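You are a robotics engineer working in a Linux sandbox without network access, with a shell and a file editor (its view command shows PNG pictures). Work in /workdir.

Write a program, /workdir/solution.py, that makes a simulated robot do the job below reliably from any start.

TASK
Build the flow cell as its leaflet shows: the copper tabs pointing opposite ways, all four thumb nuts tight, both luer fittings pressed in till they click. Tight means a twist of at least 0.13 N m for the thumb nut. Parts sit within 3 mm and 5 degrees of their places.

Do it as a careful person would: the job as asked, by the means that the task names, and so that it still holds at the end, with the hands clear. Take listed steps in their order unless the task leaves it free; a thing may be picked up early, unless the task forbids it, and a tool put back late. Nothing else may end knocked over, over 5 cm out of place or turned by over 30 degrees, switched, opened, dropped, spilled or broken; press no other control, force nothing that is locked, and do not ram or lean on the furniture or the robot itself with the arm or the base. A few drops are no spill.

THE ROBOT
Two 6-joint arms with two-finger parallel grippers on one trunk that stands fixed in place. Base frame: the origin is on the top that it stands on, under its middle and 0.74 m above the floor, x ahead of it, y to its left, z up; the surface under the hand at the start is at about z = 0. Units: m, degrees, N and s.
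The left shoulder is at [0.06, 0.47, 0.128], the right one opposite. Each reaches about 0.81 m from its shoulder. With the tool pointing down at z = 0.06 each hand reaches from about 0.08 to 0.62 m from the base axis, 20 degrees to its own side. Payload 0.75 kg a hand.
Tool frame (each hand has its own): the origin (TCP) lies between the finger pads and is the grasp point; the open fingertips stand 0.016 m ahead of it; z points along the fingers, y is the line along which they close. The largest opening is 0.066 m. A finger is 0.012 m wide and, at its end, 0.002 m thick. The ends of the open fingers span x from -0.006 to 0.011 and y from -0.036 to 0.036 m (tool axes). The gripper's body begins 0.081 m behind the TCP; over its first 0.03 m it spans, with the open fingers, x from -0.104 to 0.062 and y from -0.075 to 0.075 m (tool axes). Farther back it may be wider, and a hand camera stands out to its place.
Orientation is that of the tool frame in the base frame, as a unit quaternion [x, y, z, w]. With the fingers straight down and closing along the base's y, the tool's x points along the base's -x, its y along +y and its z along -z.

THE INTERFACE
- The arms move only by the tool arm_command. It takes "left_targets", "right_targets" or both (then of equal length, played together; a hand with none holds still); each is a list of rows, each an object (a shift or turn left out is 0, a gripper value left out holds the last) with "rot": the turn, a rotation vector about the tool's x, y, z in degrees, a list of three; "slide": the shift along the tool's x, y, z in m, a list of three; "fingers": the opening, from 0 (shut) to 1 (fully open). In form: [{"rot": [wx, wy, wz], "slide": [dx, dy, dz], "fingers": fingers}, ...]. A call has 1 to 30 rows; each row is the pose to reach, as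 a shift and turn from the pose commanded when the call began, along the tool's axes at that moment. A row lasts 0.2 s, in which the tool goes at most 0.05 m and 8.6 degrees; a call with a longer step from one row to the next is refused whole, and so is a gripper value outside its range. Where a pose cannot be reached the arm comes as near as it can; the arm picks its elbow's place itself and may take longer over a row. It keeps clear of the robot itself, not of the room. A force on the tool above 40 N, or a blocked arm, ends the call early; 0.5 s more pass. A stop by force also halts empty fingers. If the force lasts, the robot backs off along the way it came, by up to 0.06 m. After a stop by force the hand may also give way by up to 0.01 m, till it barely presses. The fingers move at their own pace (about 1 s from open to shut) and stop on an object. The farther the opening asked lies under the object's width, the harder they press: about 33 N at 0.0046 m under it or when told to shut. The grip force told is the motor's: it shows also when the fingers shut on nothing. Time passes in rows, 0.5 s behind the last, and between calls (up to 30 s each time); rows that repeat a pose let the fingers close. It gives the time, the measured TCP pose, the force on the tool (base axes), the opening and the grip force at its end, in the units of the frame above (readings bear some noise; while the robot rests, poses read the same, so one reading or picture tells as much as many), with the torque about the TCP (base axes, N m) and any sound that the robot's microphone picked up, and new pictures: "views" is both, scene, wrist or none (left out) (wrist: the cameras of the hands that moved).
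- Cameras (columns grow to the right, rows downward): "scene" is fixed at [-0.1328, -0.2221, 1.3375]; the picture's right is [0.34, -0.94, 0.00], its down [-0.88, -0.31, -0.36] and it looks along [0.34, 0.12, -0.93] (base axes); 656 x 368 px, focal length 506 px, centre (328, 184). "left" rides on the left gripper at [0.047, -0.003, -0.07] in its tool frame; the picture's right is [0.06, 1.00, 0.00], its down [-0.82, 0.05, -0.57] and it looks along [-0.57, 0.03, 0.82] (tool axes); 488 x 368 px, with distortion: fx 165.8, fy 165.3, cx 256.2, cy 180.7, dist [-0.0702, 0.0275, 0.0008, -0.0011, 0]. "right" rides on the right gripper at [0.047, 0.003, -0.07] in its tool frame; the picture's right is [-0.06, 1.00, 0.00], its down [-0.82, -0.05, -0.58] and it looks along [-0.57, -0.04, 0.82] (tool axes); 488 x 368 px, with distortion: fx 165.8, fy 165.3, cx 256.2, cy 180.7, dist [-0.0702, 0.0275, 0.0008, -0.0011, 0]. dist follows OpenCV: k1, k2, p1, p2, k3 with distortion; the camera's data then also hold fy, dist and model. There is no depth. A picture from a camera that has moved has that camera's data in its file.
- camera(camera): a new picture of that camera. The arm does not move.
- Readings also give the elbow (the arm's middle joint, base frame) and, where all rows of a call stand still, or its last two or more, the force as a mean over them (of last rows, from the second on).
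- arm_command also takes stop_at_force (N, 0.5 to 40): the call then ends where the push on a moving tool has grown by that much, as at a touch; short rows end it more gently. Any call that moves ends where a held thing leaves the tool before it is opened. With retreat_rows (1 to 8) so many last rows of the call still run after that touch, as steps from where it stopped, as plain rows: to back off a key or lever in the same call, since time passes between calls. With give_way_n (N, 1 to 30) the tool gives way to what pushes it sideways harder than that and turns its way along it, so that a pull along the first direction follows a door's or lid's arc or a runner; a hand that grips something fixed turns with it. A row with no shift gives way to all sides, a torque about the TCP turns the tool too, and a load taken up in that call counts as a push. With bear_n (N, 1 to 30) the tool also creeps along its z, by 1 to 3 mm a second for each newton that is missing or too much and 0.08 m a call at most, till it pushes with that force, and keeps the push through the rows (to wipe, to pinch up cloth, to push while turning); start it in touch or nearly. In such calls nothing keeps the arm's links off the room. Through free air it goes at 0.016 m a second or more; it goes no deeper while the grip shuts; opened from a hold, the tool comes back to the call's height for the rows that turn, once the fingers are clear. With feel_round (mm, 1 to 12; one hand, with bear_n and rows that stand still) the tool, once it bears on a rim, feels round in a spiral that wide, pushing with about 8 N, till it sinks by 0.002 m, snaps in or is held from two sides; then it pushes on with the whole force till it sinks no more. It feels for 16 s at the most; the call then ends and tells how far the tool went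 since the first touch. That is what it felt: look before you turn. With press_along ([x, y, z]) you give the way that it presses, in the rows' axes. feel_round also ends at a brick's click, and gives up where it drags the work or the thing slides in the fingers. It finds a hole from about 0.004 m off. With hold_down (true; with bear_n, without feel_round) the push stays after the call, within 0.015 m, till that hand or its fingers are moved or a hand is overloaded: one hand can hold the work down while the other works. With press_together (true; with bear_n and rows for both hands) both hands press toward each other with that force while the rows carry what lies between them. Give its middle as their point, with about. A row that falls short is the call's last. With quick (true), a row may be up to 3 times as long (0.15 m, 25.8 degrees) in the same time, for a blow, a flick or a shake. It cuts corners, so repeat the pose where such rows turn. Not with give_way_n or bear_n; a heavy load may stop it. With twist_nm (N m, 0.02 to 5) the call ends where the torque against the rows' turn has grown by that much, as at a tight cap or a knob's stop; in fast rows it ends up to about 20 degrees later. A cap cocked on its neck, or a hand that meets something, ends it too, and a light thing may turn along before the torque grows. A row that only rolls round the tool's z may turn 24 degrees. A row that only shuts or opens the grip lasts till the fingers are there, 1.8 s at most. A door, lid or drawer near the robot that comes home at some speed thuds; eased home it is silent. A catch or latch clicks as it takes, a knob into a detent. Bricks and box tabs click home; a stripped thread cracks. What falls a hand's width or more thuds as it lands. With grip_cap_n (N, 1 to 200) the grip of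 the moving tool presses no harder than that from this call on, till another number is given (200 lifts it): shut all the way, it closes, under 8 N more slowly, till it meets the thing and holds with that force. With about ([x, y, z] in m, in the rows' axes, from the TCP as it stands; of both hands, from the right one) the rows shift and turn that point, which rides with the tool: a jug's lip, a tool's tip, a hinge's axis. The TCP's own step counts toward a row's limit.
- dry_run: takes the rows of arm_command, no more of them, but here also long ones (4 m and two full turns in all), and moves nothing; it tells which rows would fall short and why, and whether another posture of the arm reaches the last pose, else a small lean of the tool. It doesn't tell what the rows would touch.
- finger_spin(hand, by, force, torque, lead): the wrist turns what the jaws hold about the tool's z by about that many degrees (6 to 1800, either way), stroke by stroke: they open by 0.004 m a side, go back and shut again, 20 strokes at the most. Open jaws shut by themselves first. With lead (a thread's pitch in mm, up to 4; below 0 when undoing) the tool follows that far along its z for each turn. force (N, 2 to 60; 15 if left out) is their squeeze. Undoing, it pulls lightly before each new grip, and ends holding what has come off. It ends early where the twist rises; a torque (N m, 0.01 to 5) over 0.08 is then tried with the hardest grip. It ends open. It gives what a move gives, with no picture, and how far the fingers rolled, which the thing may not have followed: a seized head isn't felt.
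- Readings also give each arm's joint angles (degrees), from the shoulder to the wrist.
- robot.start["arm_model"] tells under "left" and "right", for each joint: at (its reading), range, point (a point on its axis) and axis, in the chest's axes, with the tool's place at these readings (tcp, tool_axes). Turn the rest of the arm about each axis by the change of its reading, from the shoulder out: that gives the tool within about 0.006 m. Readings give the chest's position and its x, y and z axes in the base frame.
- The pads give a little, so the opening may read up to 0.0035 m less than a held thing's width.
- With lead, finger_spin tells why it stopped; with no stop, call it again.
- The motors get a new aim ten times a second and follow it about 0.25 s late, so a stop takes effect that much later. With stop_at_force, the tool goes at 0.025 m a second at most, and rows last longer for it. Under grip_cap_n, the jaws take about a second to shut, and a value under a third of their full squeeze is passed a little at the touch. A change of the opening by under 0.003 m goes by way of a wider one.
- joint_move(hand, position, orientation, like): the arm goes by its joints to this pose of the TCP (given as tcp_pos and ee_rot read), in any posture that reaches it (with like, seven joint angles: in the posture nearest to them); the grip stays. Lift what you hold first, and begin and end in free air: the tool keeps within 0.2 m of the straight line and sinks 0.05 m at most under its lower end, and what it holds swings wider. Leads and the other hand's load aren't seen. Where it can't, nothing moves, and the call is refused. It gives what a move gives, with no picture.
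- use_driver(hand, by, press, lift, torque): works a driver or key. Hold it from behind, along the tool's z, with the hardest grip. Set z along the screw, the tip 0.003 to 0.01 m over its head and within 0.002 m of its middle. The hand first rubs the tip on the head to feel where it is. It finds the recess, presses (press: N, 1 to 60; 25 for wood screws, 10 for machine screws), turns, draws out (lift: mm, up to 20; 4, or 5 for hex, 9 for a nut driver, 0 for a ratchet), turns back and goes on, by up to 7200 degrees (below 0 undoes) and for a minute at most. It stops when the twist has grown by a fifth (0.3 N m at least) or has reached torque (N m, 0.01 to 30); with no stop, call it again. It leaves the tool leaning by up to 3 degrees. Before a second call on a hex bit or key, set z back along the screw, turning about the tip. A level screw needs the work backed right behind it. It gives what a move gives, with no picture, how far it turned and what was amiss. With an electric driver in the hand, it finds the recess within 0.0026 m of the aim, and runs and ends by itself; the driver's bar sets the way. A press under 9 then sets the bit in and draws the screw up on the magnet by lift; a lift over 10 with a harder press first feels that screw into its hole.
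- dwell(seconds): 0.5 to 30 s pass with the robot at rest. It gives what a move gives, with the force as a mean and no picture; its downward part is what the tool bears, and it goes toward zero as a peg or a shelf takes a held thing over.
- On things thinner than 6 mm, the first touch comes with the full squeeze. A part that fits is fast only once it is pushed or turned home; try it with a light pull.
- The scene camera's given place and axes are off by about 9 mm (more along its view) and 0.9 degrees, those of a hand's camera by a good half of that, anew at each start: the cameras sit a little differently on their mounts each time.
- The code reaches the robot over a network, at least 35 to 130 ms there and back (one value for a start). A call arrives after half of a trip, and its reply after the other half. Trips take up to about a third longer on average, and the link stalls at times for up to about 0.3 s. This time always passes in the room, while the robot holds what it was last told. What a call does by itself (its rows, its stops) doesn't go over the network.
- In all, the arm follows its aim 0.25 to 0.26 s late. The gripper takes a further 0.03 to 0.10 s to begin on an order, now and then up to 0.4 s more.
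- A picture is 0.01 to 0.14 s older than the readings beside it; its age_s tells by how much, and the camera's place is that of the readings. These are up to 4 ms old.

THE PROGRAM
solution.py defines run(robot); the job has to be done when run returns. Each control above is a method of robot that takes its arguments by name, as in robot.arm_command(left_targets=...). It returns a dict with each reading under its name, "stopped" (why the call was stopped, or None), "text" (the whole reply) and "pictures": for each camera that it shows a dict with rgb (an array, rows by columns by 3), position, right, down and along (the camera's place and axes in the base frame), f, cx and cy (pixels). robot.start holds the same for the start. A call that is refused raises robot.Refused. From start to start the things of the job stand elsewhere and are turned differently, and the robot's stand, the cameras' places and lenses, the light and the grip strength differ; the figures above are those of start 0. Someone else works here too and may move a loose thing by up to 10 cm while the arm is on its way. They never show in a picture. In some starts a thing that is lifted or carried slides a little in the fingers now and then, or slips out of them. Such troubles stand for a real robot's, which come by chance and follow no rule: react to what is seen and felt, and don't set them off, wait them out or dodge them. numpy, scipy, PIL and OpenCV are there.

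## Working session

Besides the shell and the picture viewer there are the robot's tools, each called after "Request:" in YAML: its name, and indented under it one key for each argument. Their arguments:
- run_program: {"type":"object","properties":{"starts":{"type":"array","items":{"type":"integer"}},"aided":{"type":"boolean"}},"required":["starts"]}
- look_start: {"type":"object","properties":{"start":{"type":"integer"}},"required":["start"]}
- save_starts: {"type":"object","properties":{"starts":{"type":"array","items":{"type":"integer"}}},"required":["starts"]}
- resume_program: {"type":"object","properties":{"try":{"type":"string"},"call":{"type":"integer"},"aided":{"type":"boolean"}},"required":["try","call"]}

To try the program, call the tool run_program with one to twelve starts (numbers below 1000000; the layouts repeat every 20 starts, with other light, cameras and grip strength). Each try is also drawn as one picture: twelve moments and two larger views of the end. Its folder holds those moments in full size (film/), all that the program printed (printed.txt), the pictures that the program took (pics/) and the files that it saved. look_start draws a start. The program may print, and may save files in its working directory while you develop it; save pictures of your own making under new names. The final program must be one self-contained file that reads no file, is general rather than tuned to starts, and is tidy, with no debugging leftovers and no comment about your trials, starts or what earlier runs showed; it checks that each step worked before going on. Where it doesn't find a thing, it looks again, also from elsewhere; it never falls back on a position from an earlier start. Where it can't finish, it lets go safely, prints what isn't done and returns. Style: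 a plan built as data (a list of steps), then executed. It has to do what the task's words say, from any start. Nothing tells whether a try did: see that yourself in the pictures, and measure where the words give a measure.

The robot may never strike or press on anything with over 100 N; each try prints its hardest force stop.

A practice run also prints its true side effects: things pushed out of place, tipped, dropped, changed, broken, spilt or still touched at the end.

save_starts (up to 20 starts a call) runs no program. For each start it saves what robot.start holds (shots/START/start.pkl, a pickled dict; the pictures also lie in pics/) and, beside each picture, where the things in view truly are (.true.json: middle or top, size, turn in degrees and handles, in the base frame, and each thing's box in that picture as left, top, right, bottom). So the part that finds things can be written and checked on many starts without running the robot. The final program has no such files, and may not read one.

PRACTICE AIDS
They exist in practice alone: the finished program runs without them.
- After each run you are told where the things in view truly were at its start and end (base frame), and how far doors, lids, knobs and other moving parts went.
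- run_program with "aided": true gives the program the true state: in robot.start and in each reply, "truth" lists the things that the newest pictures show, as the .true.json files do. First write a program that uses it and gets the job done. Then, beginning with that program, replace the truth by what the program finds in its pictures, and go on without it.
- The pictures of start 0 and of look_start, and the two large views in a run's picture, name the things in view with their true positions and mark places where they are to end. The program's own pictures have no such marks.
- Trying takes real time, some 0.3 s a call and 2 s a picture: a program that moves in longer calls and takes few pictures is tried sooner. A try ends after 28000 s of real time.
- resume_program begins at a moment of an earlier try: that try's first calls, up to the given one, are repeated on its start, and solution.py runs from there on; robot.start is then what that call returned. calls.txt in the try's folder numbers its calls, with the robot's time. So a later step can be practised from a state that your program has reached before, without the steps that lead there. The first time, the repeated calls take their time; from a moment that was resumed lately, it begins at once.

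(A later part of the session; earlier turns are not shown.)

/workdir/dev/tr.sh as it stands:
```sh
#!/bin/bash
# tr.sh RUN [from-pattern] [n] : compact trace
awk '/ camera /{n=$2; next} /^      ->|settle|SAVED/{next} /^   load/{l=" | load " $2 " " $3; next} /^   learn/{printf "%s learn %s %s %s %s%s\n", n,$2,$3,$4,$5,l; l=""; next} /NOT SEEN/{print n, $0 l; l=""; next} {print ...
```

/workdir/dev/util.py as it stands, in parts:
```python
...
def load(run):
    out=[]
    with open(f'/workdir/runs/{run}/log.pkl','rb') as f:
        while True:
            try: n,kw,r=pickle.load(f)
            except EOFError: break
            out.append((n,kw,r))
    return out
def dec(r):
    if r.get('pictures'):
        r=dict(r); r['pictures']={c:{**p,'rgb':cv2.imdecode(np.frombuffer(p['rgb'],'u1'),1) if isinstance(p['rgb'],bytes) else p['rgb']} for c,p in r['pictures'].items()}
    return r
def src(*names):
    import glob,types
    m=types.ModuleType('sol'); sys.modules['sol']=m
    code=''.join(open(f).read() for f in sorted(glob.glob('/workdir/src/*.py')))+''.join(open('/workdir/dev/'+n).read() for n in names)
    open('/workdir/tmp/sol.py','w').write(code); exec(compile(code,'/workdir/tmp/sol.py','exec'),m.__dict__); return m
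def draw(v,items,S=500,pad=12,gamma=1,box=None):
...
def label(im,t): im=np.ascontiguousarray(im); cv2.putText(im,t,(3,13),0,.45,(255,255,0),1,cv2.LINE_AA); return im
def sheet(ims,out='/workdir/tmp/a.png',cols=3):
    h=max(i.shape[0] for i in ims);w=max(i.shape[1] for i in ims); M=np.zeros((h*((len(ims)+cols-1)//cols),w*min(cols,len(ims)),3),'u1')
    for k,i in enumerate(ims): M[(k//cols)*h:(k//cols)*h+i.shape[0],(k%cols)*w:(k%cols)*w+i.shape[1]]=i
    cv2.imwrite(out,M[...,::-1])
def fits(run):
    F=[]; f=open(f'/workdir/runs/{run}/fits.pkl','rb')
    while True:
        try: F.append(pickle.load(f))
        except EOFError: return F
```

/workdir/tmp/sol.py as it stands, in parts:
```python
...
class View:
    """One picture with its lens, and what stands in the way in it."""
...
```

View /workdir/tmp/a.png

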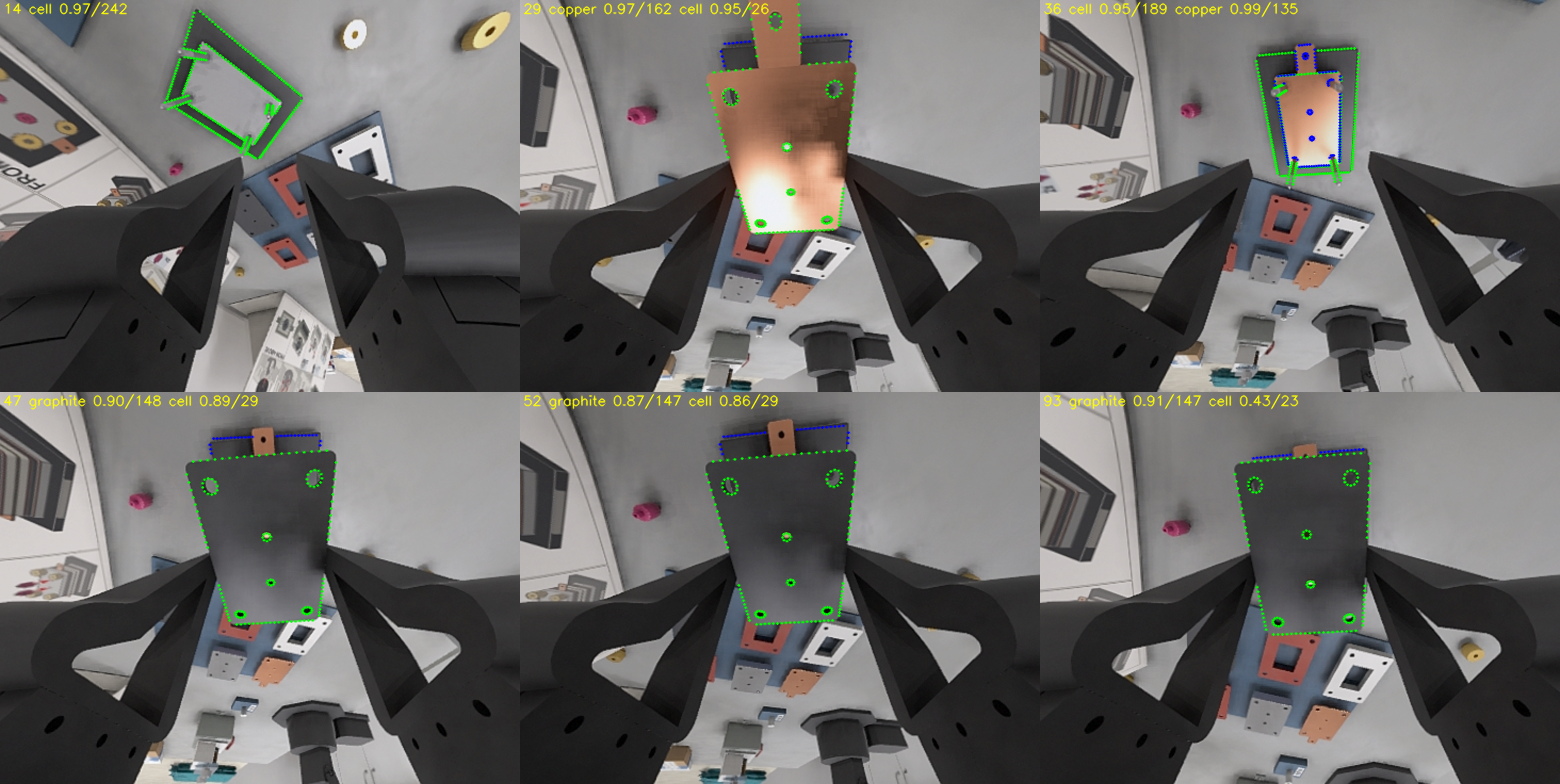

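```bash
cd /workdir; grep -A1 "learn cell" runs/022_start6/trace.txt | grep -v "^--" | head -24 | cut -c1-170; cd dev; cat > zoom.py <<'E'
from util import *
m=src()
run=sys.argv[1]; want=[int(x) for x in sys.argv[2].split(',')]; box=[int(x) for x in sys.argv[3].split(',')]
L={e[2].get('n',i):e for i,e in enumerate(load(run))}; F=fits(run); ims=[]
for n in want:
    for c,p in dec(L[n][2])['pictures'].items():
        v=m.View(p); d={}
        for e in F:
            if e[0]==(n,c) and len(e[4]) and (e[1] not in d or e[5]>d[e[1]][5]): d[e[1]]=e
        ims.append(label(draw(v,[(e[3],e[4]) for e in d.values()],S=int(sys.argv[5]) if len(sys.argv)>5 else 760,box=box,gamma=.7),f'{n} '+' '.join(f'{e[1]} {e[5]:.2f}' for e in d.values())))
sheet(ims,cols=int(sys.argv[4]) if len(sys.argv)>4 else 2)
E
python3 zoom.py 022_start6 36,47,52,61,66,85 165,20,335,120
```

```text
   learn cell 0.97 242 innov [ 1.3  0.8  1.3  1.1 -0.2 -1.1] offs [ 0.2  0.1  0.1 -0.9 -0.9  0.1] sd [0.1 0.2 0.4]
      -> [361.4 -35.9   0.1 110.4   0.1]
   learn cell 0.86 21 innov [-1.3 -0.6 -0.   0.   0.   0.5] offs [ 0.   0.   0.2 -0.4 -0.9 -2.9] sd [0.2 0.3 0.9]
      -> [363.9 -34.9   0.1 113.9   0. ]
   learn cell 0.95 26 innov [-0.   0.   0.3 -0.1 -0.1 -0.3] offs [ 0.1  0.1  0.1 -0.5 -0.8 -3.3] sd [0.1 0.2 0.6]
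      -> [363.7 -35.1   0.1 114.1   0. ]
   learn cell 0.94 27 innov [ 0.4 -0.  -0.  -0.   0.1 -0. ] offs [ 0.   0.1  0.1 -0.5 -0.8 -3.2] sd [0.1 0.2 0.5]
      -> [363.8 -35.    0.1 113.9   0. ]
   learn cell 0.95 189 innov [ 2.2 -0.4  1.7 -0.1 -0.4 -0.6] offs [ 0.   0.2  0.1 -0.7 -0.7 -3.5] sd [0.2 0.1 0.4]
      -> [363.5 -34.1   0.6 113.6   0.1]
   learn cell 0.89 29 innov [ 0.1 -2.4 -0.6 -0.1 -0.1 -2. ] offs [ 0.  -0.1  0.4 -0.6 -0.8 -4.2] sd [0.2 0.3 0.9]
      -> [364.5 -33.5   0.5 112.2   0. ]
   learn cell 0.86 29 innov [-0.1  0.2  0.   0.  -0.   0.1] offs [ 0.  -0.1  0.4 -0.6 -0.8 -4.1] sd [0.1 0.2 0.6]
      -> [364.5 -33.7   0.5 112.3   0. ]
   learn cell 0.84 31 innov [ 0.1  0.1 -0.2  0.   0.  -0. ] offs [ 0.  -0.1  0.4 -0.6 -0.8 -4.2] sd [0.1 0.2 0.5]
      -> [364.5 -33.7   0.5 112.3   0. ]
   learn cell 0.9 29 innov [ 0.   0.2 -0.2  0.   0.   0. ] offs [ 0.  -0.1  0.4 -0.6 -0.8 -4.1] sd [0.1 0.2 0.5]
      -> [364.5 -33.7   0.5 112.3   0. ]
   learn cell 0.79 29 innov [-0.1 -0.1  0.1 -0.   0.  -0. ] offs [ 0.  -0.1  0.4 -0.6 -0.8 -4.2] sd [0.1 0.2 0.5]
      -> [364.5 -33.7   0.5 112.3   0. ]
   learn cell 0.9 29 innov [ 0.1 -0.   0.1 -0.  -0.   0. ] offs [ 0.  -0.1  0.4 -0.6 -0.7 -4.2] sd [0.1 0.2 0.5]
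      -> [364.5 -33.7   0.5 112.4   0. ]
   learn cell 0.85 27 innov [-0.1 -0.  -0.  -0.   0.   0. ] offs [ 0.  -0.1  0.4 -0.6 -0.7 -4.2] sd [0.1 0.2 0.5]
      -> [364.5 -33.7   0.5 112.4   0. ]
```

View /workdir/tmp/a.png

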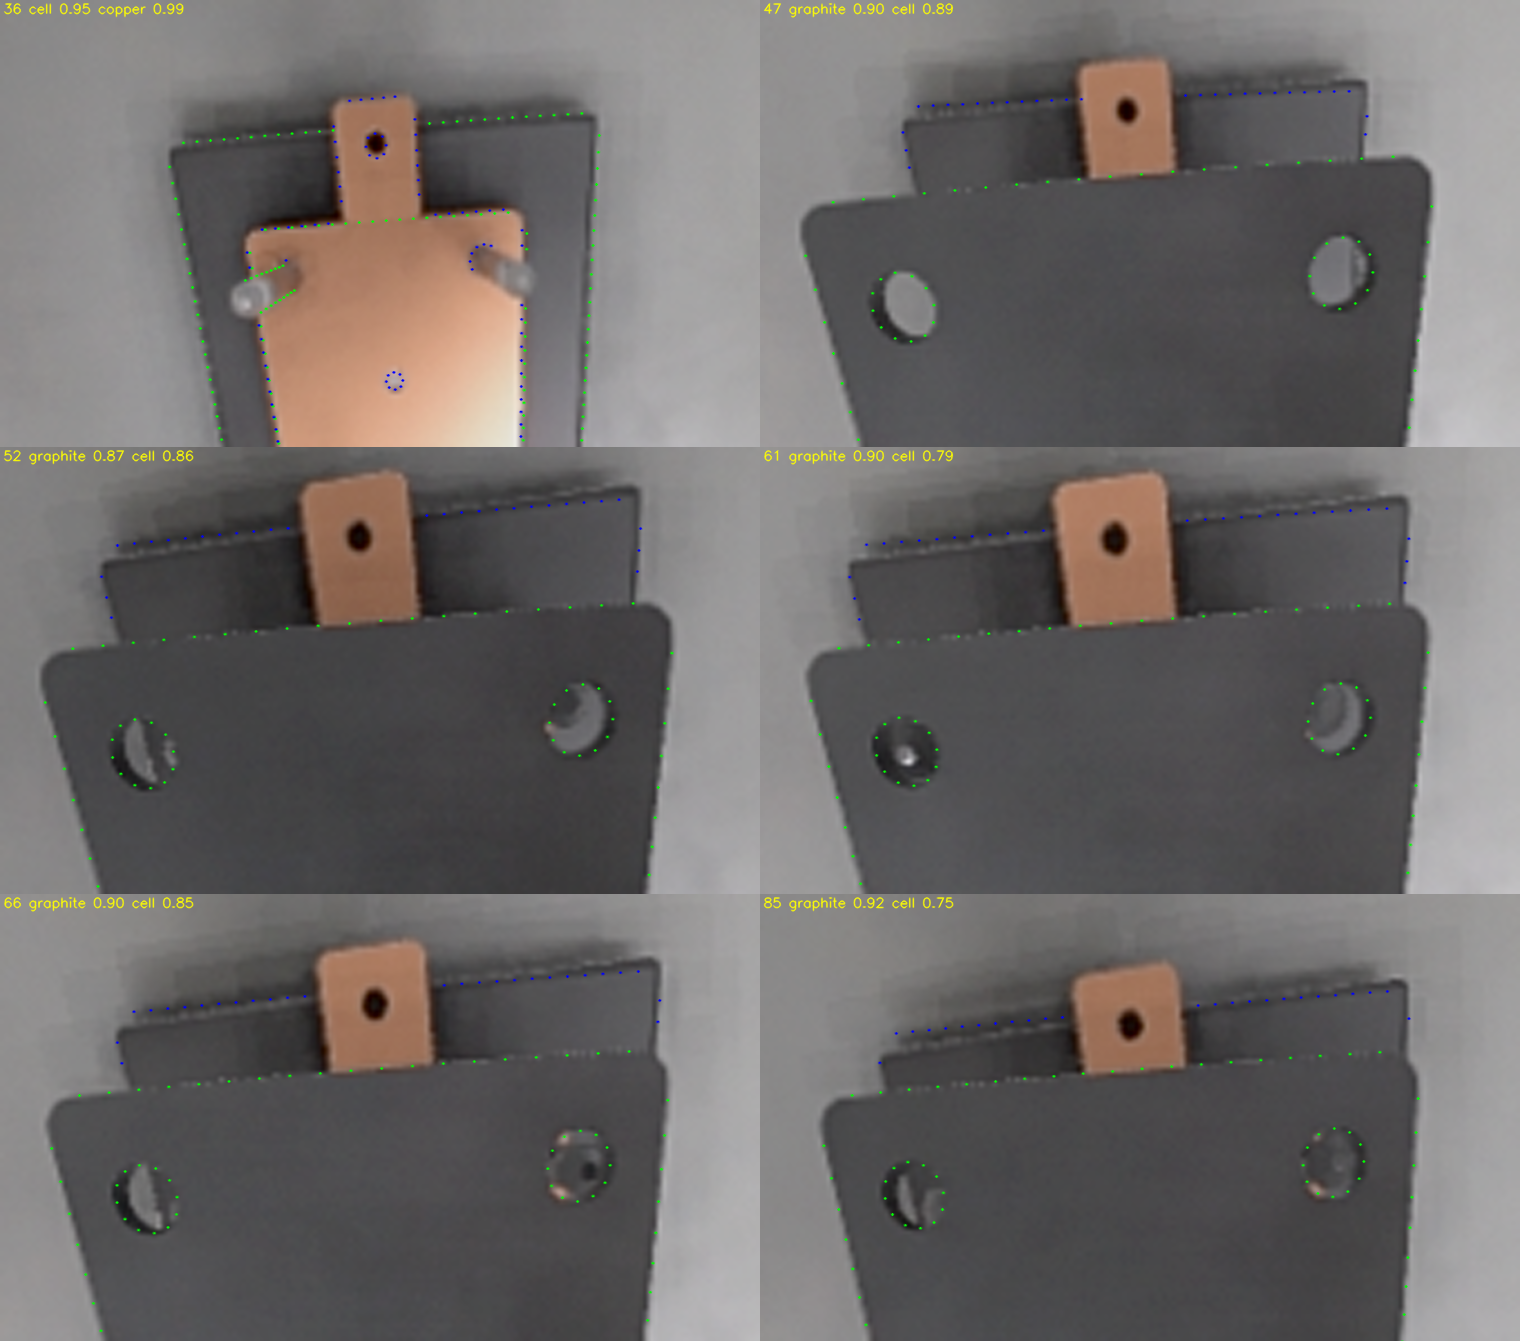

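```bash
cd /workdir; dev/tr.sh 022_start6 | grep -v truth | sed -n '151,260p' | grep -v "^ dip\|^ miss"
```

```text
STEP stack graphite attempt 4 call 154
156 NOT SEEN cell 0.0 0 | load 0.89 148
159 learn cell 0.92 166 innov | load 0.9 148
161 NOT SEEN cell 0.0 0 | load 0.87 148
TROUBLE stack graphite the cell is out of sight
STEP stack graphite attempt 5 call 166
CHOICE graphite right 0.26 tilt 0 [ 263.5 -229.1 15. 95.3 0.1] call 166
 spot graphite [ 263.5 -229.1 15. 95.3 0.1] [(np.float32(0.72), array([ 263.5, -229.1, 93.3]))]
168 learn graphite 0.97 162 innov
CHOICE graphite right 0.26 tilt 0 [ 264.1 -228.9 14.9 95.1 0.1] call 168
170 learn graphite 1.0 162 innov
 at grip [-0.1 -0.1 -0.7 0.1 -0.1 0. ]
 width 0.0569 32.6
175 learn cell 0.97 31 innov | load 0.94 147
180 learn cell 0.97 31 innov | load 0.87 147
182 learn cell 0.87 31 innov | load 0.9 147
184 learn cell 0.77 31 innov | load 0.91 147
 down [-0.3 0.2 7. 0.2 -0.1 -0.2] [-0.5, 0.3, 3.4]
188 learn cell 0.91 183 innov
 CHECK graphite 0.76 116 [-0.2 -0.1 -1.2 1.6 -1.4 1.2]
STEP stack gasket attempt 0 call 188
 candidate gasket 0.8 [325. 146. 15. 93.9 0. ]
 candidate gasket 0.8 [412. 272. 15. 86.1 0. ]
CHOICE gasket left 0.48 tilt 20 [325. 146. 15. 93.9 0. ] call 190
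 spot gasket [325. 146. 15. 93.9 0. ] [(np.float32(0.84), array([352.5, 108.5, 86.7])), (np.float32(0.45), array([447.5, 226. , 86.7]))]
192 learn gasket 0.99 176 innov
CHOICE gasket left 0.49 tilt 20 [350.6 105.5 14.9 88.7 0. ] call 192
195 learn gasket 1.0 176 innov
 at grip [-1.4 0.5 -6.6 -0.1 -0.3 -0.1]
 width 0.057 33.1
 grope 0.4 0.93
202 NOT SEEN cell 0.52 134 | load 0.87 181
205 learn cell 0.94 134 innov | load 0.94 182
207 NOT SEEN cell 0.27 53 | load 0.89 182
TROUBLE stack gasket the cell is out of sight
STEP stack gasket attempt 1 call 208
210 NOT SEEN cell 0.29 54 | load 0.88 182
213 learn cell 0.93 131 innov | load 0.92 182
215 NOT SEEN cell 0.23 53 | load 0.87 181
TROUBLE stack gasket the cell is out of sight
STEP stack gasket attempt 2 call 220
CHOICE gasket left 0.49 tilt 20 [347.4 105.6 14.7 89.7 0.2] call 220
 spot gasket [347.4 105.6 14.7 89.7 0.2] [(np.float32(0.83), array([347.4, 108.1, 86.7]))]
222 learn gasket 0.99 192 innov
CHOICE gasket left 0.49 tilt 20 [348. 108. 15.1 89.8 0.1] call 222
224 learn gasket 0.99 176 innov
 at grip [-3.3 -0.8 -5.4 0.1 -0.4 0.3]
 width 0.001 28.3
TROUBLE stack gasket the fingers didn't get hold of the gasket
STEP stack gasket attempt 3 call 229
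CHOICE gasket left 0.49 tilt 20 [345.7 106.2 14.9 89.9 0.2] call 229
 spot gasket [345.7 106.2 14.9 89.9 0.2] []
 spot gasket [345.7 106.2 14.9 89.9 0.2] [(np.float32(0.64), array([443.2, 226.2, 93.3]))]
233 learn gasket 0.98 102 innov
CHOICE gasket left 0.52 tilt 20 [443.9 227. 15. 90. 0.1] call 233
236 learn gasket 0.98 176 innov
 at grip [-2.1 0.5 -5.8 0. -0.1 0.2]
 width 0.0572 32.6
242 NOT SEEN cell 0.19 51 | load 0.89 180
245 learn cell 0.84 125 innov | load 0.88 180
247 NOT SEEN cell 0.54 50 | load 0.89 180
TROUBLE stack gasket the cell is out of sight
STEP stack gasket attempt 4 call 248
250 NOT SEEN cell 0.53 49 | load 0.92 180
253 learn cell 0.92 132 innov | load 0.92 180
255 NOT SEEN cell 0.17 49 | load 0.89 180
TROUBLE stack gasket the cell is out of sight
STEP stack gasket attempt 5 call 261
CHOICE gasket left 0.52 tilt 20 [444.6 226.9 14.8 89.7 0.1] call 261
 spot gasket [444.6 226.9 14.8 89.7 0.1] [(np.float32(0.82), array([444.6, 229.4, 86.7]))]
263 learn gasket 0.99 176 innov
CHOICE gasket left 0.52 tilt 20 [443.1 228.3 15. 89.9 0.1] call 263
265 learn gasket 0.98 176 innov
 at grip [-3.3 -0.1 -5.3 -0.1 -0.5 0.5]
 width 0.0012 32.3
TROUBLE stack gasket the fingers didn't get hold of the gasket
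```

```bash
cd /workdir; dev/tr.sh 022_start12 | grep -v truth | awk '/STEP stack gasket/{p=1} p' | grep -v "^ dip\|^ miss\|learn cell.*load\|candidate\|learn frame" | cut -c1-130 | head -120
```

```text
STEP stack gasket attempt 0 call 56
CHOICE gasket right 0.59 tilt 20 [274. 62. 15. 117.4 0. ] call 58
 spot gasket [274. 62. 15. 117.4 0. ] [(np.float32(0.85), array([281.5, 59.5, 113.3])), (np.float32(0.51), array([306.5, 209.5, 11
61 learn gasket 1.0 192 innov
CHOICE gasket right 0.58 tilt 20 [280.2 58.7 15.1 115.7 0.1] call 61
63 learn gasket 1.0 176 innov
 at grip [ 1. 0.1 -1.1 0.2 0.2 -0. ]
 width 0.0571 32.8
 down [-0.1 0.1 10.2 -0.3 -0.1 0.1] [0.1, 0.4, 2.4]
77 learn cell 0.98 143 innov
 CHECK gasket 1.0 135 [ 0.1 -0.2 -0.7 -1. -0.8 -0.3]
STEP stack frame attempt 0 call 77
CHOICE frame right 0.16 tilt 0 [ 358. -301. 15. 93.9 0. ] call 79
 spot frame [ 358. -301. 15. 93.9 0. ] [(np.float32(0.73), array([ 365.5, -306. , 93.3]))]
CHOICE frame right 0.16 tilt 0 [ 366.7 -306.9 15. 91.5 0. ] call 81
 at grip [-0.5 0.6 0.3 -0.2 0.1 0.1]
 width 0.0571 33.2
 down [ 0.3 -0.3 2.6 0.1 -0.1 0.1] [0.1, 0.6, 1.7]
99 learn cell 0.97 157 innov
 CHECK frame 1.0 142 [-0.2 -0.2 -0.2 0. 0.8 0.4]
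STEP stack membrane attempt 0 call 99
CHOICE membrane right 0.19 tilt 0 [ 268. -424. 15. 93.9 0. ] call 101
 spot membrane [ 268. -424. 15. 93.9 0. ] [(np.float32(0.85), array([ 278. , -434. , 93.3]))]
103 learn membrane 1.0 146 innov
CHOICE membrane right 0.19 tilt 0 [ 278.6 -432.6 14.9 91.4 0. ] call 103
105 learn membrane 1.0 146 innov
 at grip [ 0. 0.2 0.1 0. -0.2 -0.2]
 width 0.0569 33.2
 down [ 0.2 -0.4 10.1 -0.4 0.2 -0. ] [0.5, 0.4, 2.8]
120 learn cell 0.98 158 innov
 CHECK membrane 1.0 97 [ 0. -0.3 -0.7 -0.4 0.7 0.4]
STEP stack frame attempt 0 call 120
CHOICE frame right 0.12 tilt 0 [193. 26. 15. 117.4 0. ] call 120
 spot frame [193. 26. 15. 117.4 0. ] [(np.float32(0.71), array([198. , 21. , 113.3]))]
CHOICE frame right 0.12 tilt 0 [197.7 20.7 15.3 115.2 0. ] call 122
 at grip [ 0.1 -0.6 -1.1 -0.1 -0.1 0. ]
 width 0.057 32.6
 down [ 0.1 -0. 5.1 -0.1 0.2 0.1] [0.5, -0.7, 2.1]
140 learn cell 0.96 152 innov
 CHECK frame 1.0 143 [-0. 0.2 -0.3 -0.2 0.3 0.2]
STEP inlay felt attempt 0 call 140
CHOICE felt right 0.16 tilt 0 [ 447. -299.7 15. 85.3 0. ] call 142
 spot felt [ 447. -299.7 15. 85.3 0. ] [(np.float32(0.87), array([ 458. , -307.9, 93.9])), (np.float32(0.52), array([ 536.3, -303.
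144 learn felt 0.92 37 innov
CHOICE felt right 0.17 tilt 0 [ 458. -307. 14.6 92.7 0. ] call 144
146 learn felt 0.97 37 innov
 at grip [-1. 0.2 -1.2 0.3 -0.2 -0. ]
 width 0.0253 33.5
167 learn cell 0.98 138 innov
 CHECK felt 1.0 37 [-1.2 0.4 4.6 -0.6 0.5 -0.1]
STEP stack gasket attempt 0 call 167
CHOICE gasket left 2.16 tilt 35 [304. 212. 15. 117.4 0. ] call 167
 spot gasket [304. 212. 15. 117.4 0. ] [(np.float32(0.79), array([309. , 204.5, 120. ]))]
170 learn gasket 0.99 173 innov
CHOICE gasket left 1.8 tilt 35 [310.4 214.8 15.3 115.3 0.2] call 170
172 NOT SEEN gasket 0.3 172
TROUBLE stack gasket the gasket doesn't show from near by
STEP stack gasket attempt 1 call 173
CHOICE gasket left 1.8 tilt 35 [310.4 214.8 15.3 115.3 0.2] call 173
 spot gasket [310.4 214.8 15.3 115.3 0.2] [(np.float32(0.77), array([312.9, 212.3, 113.3]))]
175 learn gasket 0.98 156 innov
CHOICE gasket left 1.76 tilt 35 [311.4 214.9 15.2 114.9 0.1] call 175
177 learn gasket 0.99 175 innov
180 learn gasket 0.98 176 innov
 at grip [-1.1 -0.6 0.4 0.2 -0.2 0.2]
 width 0.0569 33.5
189 NOT SEEN cell 0.55 30 | load 0.85 174
TROUBLE stack gasket the cell is out of sight
STEP stack gasket attempt 2 call 196
CHOICE gasket left 1.65 tilt 35 [314.3 217.2 15.2 115.5 0.1] call 196
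 spot gasket [314.3 217.2 15.2 115.5 0.1] [(np.float32(0.77), array([314.3, 217.2, 113.3]))]
198 learn gasket 1.0 148 innov
CHOICE gasket left 1.67 tilt 35 [314.1 217.5 15.1 115.6 0.1] call 198
200 learn gasket 0.99 176 innov
 at grip [-1.4 -0.9 -0. 0.2 -0.1 -0. ]
 width 0.0567 32.7
206 NOT SEEN cell 0.63 34 | load 0.88 172
217 NOT SEEN cell 0.52 17 | load 0.92 172
TROUBLE stack gasket the cell is out of sight
STEP stack gasket attempt 3 call 218
220 NOT SEEN cell 0.64 35 | load 0.85 172
232 NOT SEEN cell 0.56 25 | load 0.85 172
TROUBLE stack gasket the cell is out of sight
STEP stack gasket attempt 4 call 233
235 NOT SEEN cell 0.65 29 | load 0.86 172
242 NOT SEEN cell 0.56 37 | load 0.88 173
TROUBLE stack gasket the cell is out of sight
STEP stack gasket attempt 5 call 247
CHOICE gasket left 1.65 tilt 35 [314.2 217.6 15. 115.4 0. ] call 247
 spot gasket [314.2 217.6 15. 115.4 0. ] [(np.float32(0.79), array([314.2, 217.6, 113.3]))]
249 learn gasket 1.0 156 innov
CHOICE gasket left 1.66 tilt 35 [313.5 218.7 15.1 115.6 0. ] call 249
251 learn gasket 0.98 176 innov
 at grip [-1.1 0.3 -0.6 -0. -0.2 0.1]
 width 0.0567 33.6
 grope 0.54 0.92
258 NOT SEEN cell 0.59 44 | load 0.92 171
265 NOT SEEN cell 0.56 42 | load 0.91 171
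TROUBLE stack gasket the cell is out of sight
```

```bash
cd /workdir; awk '/# 192 camera/{p=1} /# 210 camera/{p=0} p' runs/022_start6/trace.txt | grep -v truth | cut -c1-170; awk '/# 224 camera/{p=1} /# 231 camera/{p=0} p' runs/022_start6/trace.txt | cut -c1-150; cd dev; python3 fits.py 022_start6 195,202,205,207,224,229 - 3 520
```

```text
   # 192 camera left
   spot gasket [325.  146.   15.   93.9   0. ] [(np.float32(0.84), array([352.5, 108.5,  86.7])), (np.float32(0.45), array([447.5, 226. ,  86.7]))]
   learn gasket 0.99 176 innov [-3.2 -2.1 -2.8 -1.1 -0.2  1.2] offs [-0.1 -0.2 -0.3  0.6  1.   0.9] sd [0.6 0.2 0.8]
      -> [350.6 105.5  14.9  88.7   0. ]
CHOICE gasket left 0.49 tilt 20 [350.6 105.5  14.9  88.7   0. ] call 192
   # 195 camera left
   learn gasket 1.0 176 innov [ 0.  -0.8 -2.4 -0.6  0.5  0.1] offs [ 0.2 -0.7 -0.2  0.3  1.6  2.5] sd [0.1 0.1 0.2]
      -> [347.4 105.6  14.7  89.7   0.2]
   settle 0 [0.7 0.3 0.2] -0.0
   at grip [-1.4  0.5 -6.6 -0.1 -0.3 -0.1]
   width 0.057 33.1
   # 199 camera left
   grope 0.4 0.93
   load 0.93 181 [-0.9 -3.3  0.1 -0.6  0.6  0.2]
   # 202 camera left
   load 0.87 181 [ 0.1 -0.1 -0.2  0.6 -0.3 -0. ]
   NOT SEEN cell 0.52 134
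   # 205 camera left
   load 0.94 182 [-0.1 -0.  -0.  -0.1  0.3 -0.1]
   learn cell 0.94 134 innov [-0.3  0.6 -0.7  0.5  0.5 -1.4] offs [ 0.3 -0.7 -0.3 -0.1  1.9  2.4] sd [0.4 0.1 0.5]
      -> [352.8 -40.9  -0.1 113.6   0.2]
   # 207 camera left
   load 0.89 182 [-0.1  0.2 -0.  -0.1 -0.   0.1]
   NOT SEEN cell 0.27 53
TROUBLE stack gasket the cell is out of sight
SAVED 207 clock 423.5 real 472 cpu 73 {'arm_command': (127, 292), 'camera': (80, 93)}
   # 208 camera left
STEP stack gasket attempt 1 call 208
   # 224 camera left
   learn gasket 0.99 176 innov [-1.4 -0.5 -0.1 -0.   0.1 -0. ] offs [ 0.6 -1.   0.3 -0.   1.5  2.5] sd [0.1 0.1 0.2]
      -> [345.7 106.2  14.9  89.9   0.2]
   settle 0 [0.9 0.3 1. ] 0.0
   at grip [-3.3 -0.8 -5.4  0.1 -0.4  0.3]
   width 0.001 28.3
TROUBLE stack gasket the fingers didn't get hold of the gasket
SAVED 228 clock 462.2 real 508 cpu 80 {'arm_command': (140, 314), 'camera': (88, 99)}
   # 229 camera left
      truth cell base [0.361, -0.033, 0.041] -66.0 0 [0.0, 0.082]
      truth copper collector [0.27, 0.242, 0.016] 91.0 0 [0.015, 0.017]
      truth graphite electrode [0.361, -0.033, 0.029] -66.0 0 [0.026, 0.031]
      truth gasket [0.343, 0.109, 0.034] -90.0 90 [0.005, 0.063]
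      truth flow frame [0.27, 0.108, 0.019] -89.0 0 [0.015, 0.023]
      truth gasket [0.45, 0.237, 0.016] -89.0 0 [0.015, 0.017]
      truth graphite electrode [0.451, 0.111, 0.018] -89.0 0 [0.015, 0.02]
      truth copper collector [0.366, -0.042, 0.025] -66.0 0 [0.024, 0.026]
      truth end plate [0.359, 0.234, 0.02] -89.0 0 [0.015, 0.025]
      truth thumb nut [0.231, -0.02, 0.008] 47.0 0 [0.0, 0.016]
STEP stack gasket attempt 3 call 229
CHOICE gasket left 0.49 tilt 20 [345.7 106.2  14.9  89.9   0.2] call 229
```

View /workdir/tmp/a.png

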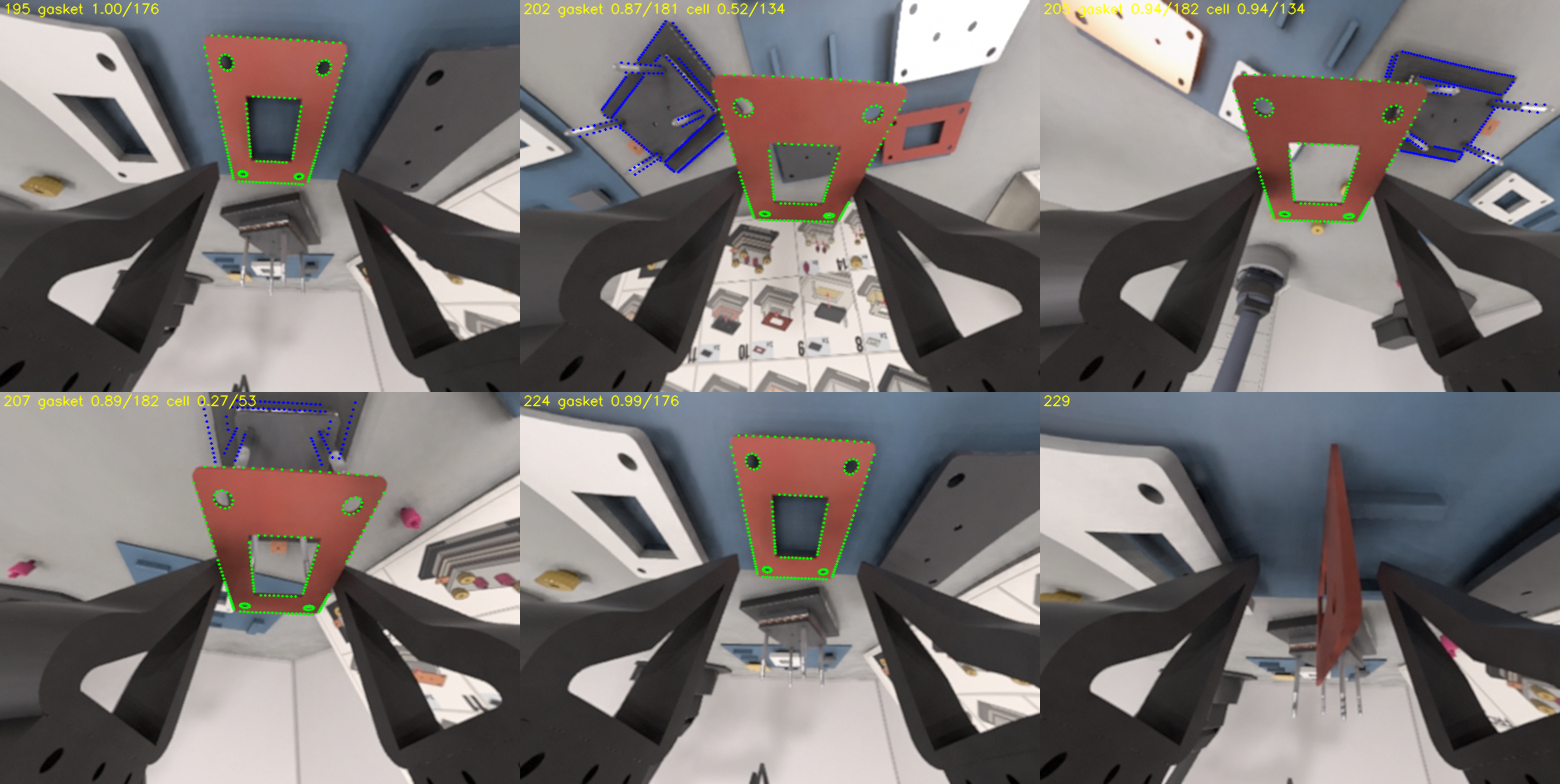

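```bash
cd /workdir; grep "^mount" runs/022_*/trace.txt; for s in 1 12 19; do grep -m3 "load 0" runs/022_start$s/trace.txt; done; cd dev; python3 zoom.py 022_start6 3,5,8,10 110,130,390,330 2 760
```

```text
runs/022_start1/trace.txt:mount [ 49.7  -0.  -66.  -27.1 -28.1  90.8]
runs/022_start1/trace.txt:mount [ 45.5  -2.7 -60.6 -28.4 -26.4  83.6]
runs/022_start12/trace.txt:mount [ 44.8   3.9 -65.1 -26.5 -29.1  90.2]
runs/022_start12/trace.txt:mount [ 39.7  -1.  -66.3 -28.2 -26.3  83.9]
runs/022_start19/trace.txt:mount [ 48.3   1.2 -81.2 -26.9 -28.4  90.4]
runs/022_start19/trace.txt:mount [ 47.5   1.4 -63.3 -27.9 -26.7  84.5]
runs/022_start6/trace.txt:mount [ 46.7   4.5 -73.3 -27.4 -28.7  90.4]
runs/022_start6/trace.txt:mount [ 46.7  -2.  -59.5 -28.  -26.8  84.7]
   load 0.91 160 [-0.3  0.1 -0.5 -0.1  0.4  0.2]
   load 0.91 160 [-0.  -0.   0.   0.1 -0.1 -0. ]
   load 0.86 160 [-0.  -0.1  0.   0.1  0.   0. ]
   load 0.93 153 [-0.6  0.2 -0.5  0.   0.1  0.1]
   load 0.93 153 [-0.   0.   0.  -0.1 -0.  -0. ]
   load 0.9 153 [ 0.   0.  -0.1 -0.  -0.1 -0.1]
   load 0.92 167 [ 0.3  0.  -0.9 -0.3  0.9 -0.4]
   load 0.95 167 [-0.   0.1 -0.  -0.1 -0.1 -0.1]
   load 0.89 167 [-0.  -0.1  0.   0.4  0.   0.1]
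```

View /workdir/tmp/a.png

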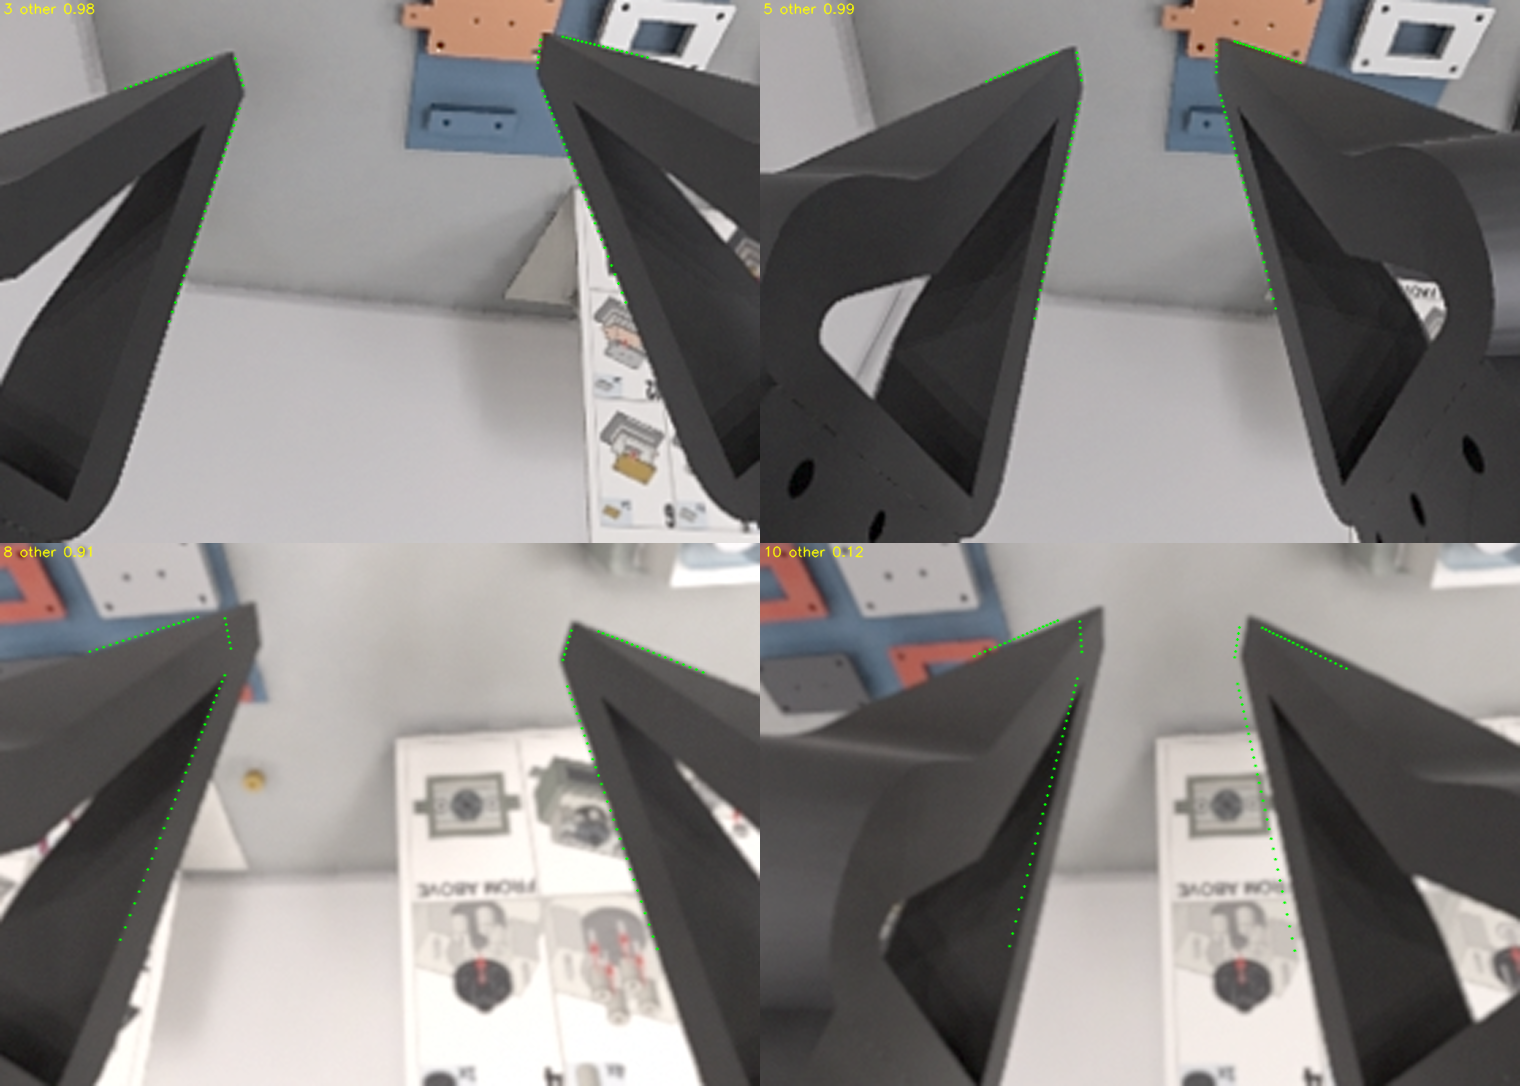

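```bash
cd /workdir; awk '/# 185 camera/{p=1} /# 192 camera/{p=0} p' runs/022_start12/trace.txt | grep -v truth | cut -c1-170;  awk '/# 204 camera/{p=1} /# 219 camera/{p=0} p' runs/022_start12/trace.txt | grep -v truth | cut -c1-170; cd dev; python3 fits.py 022_start12 172,186,187,189,206,209,217,232,258 - 3 500
```

```text
(no output)
```

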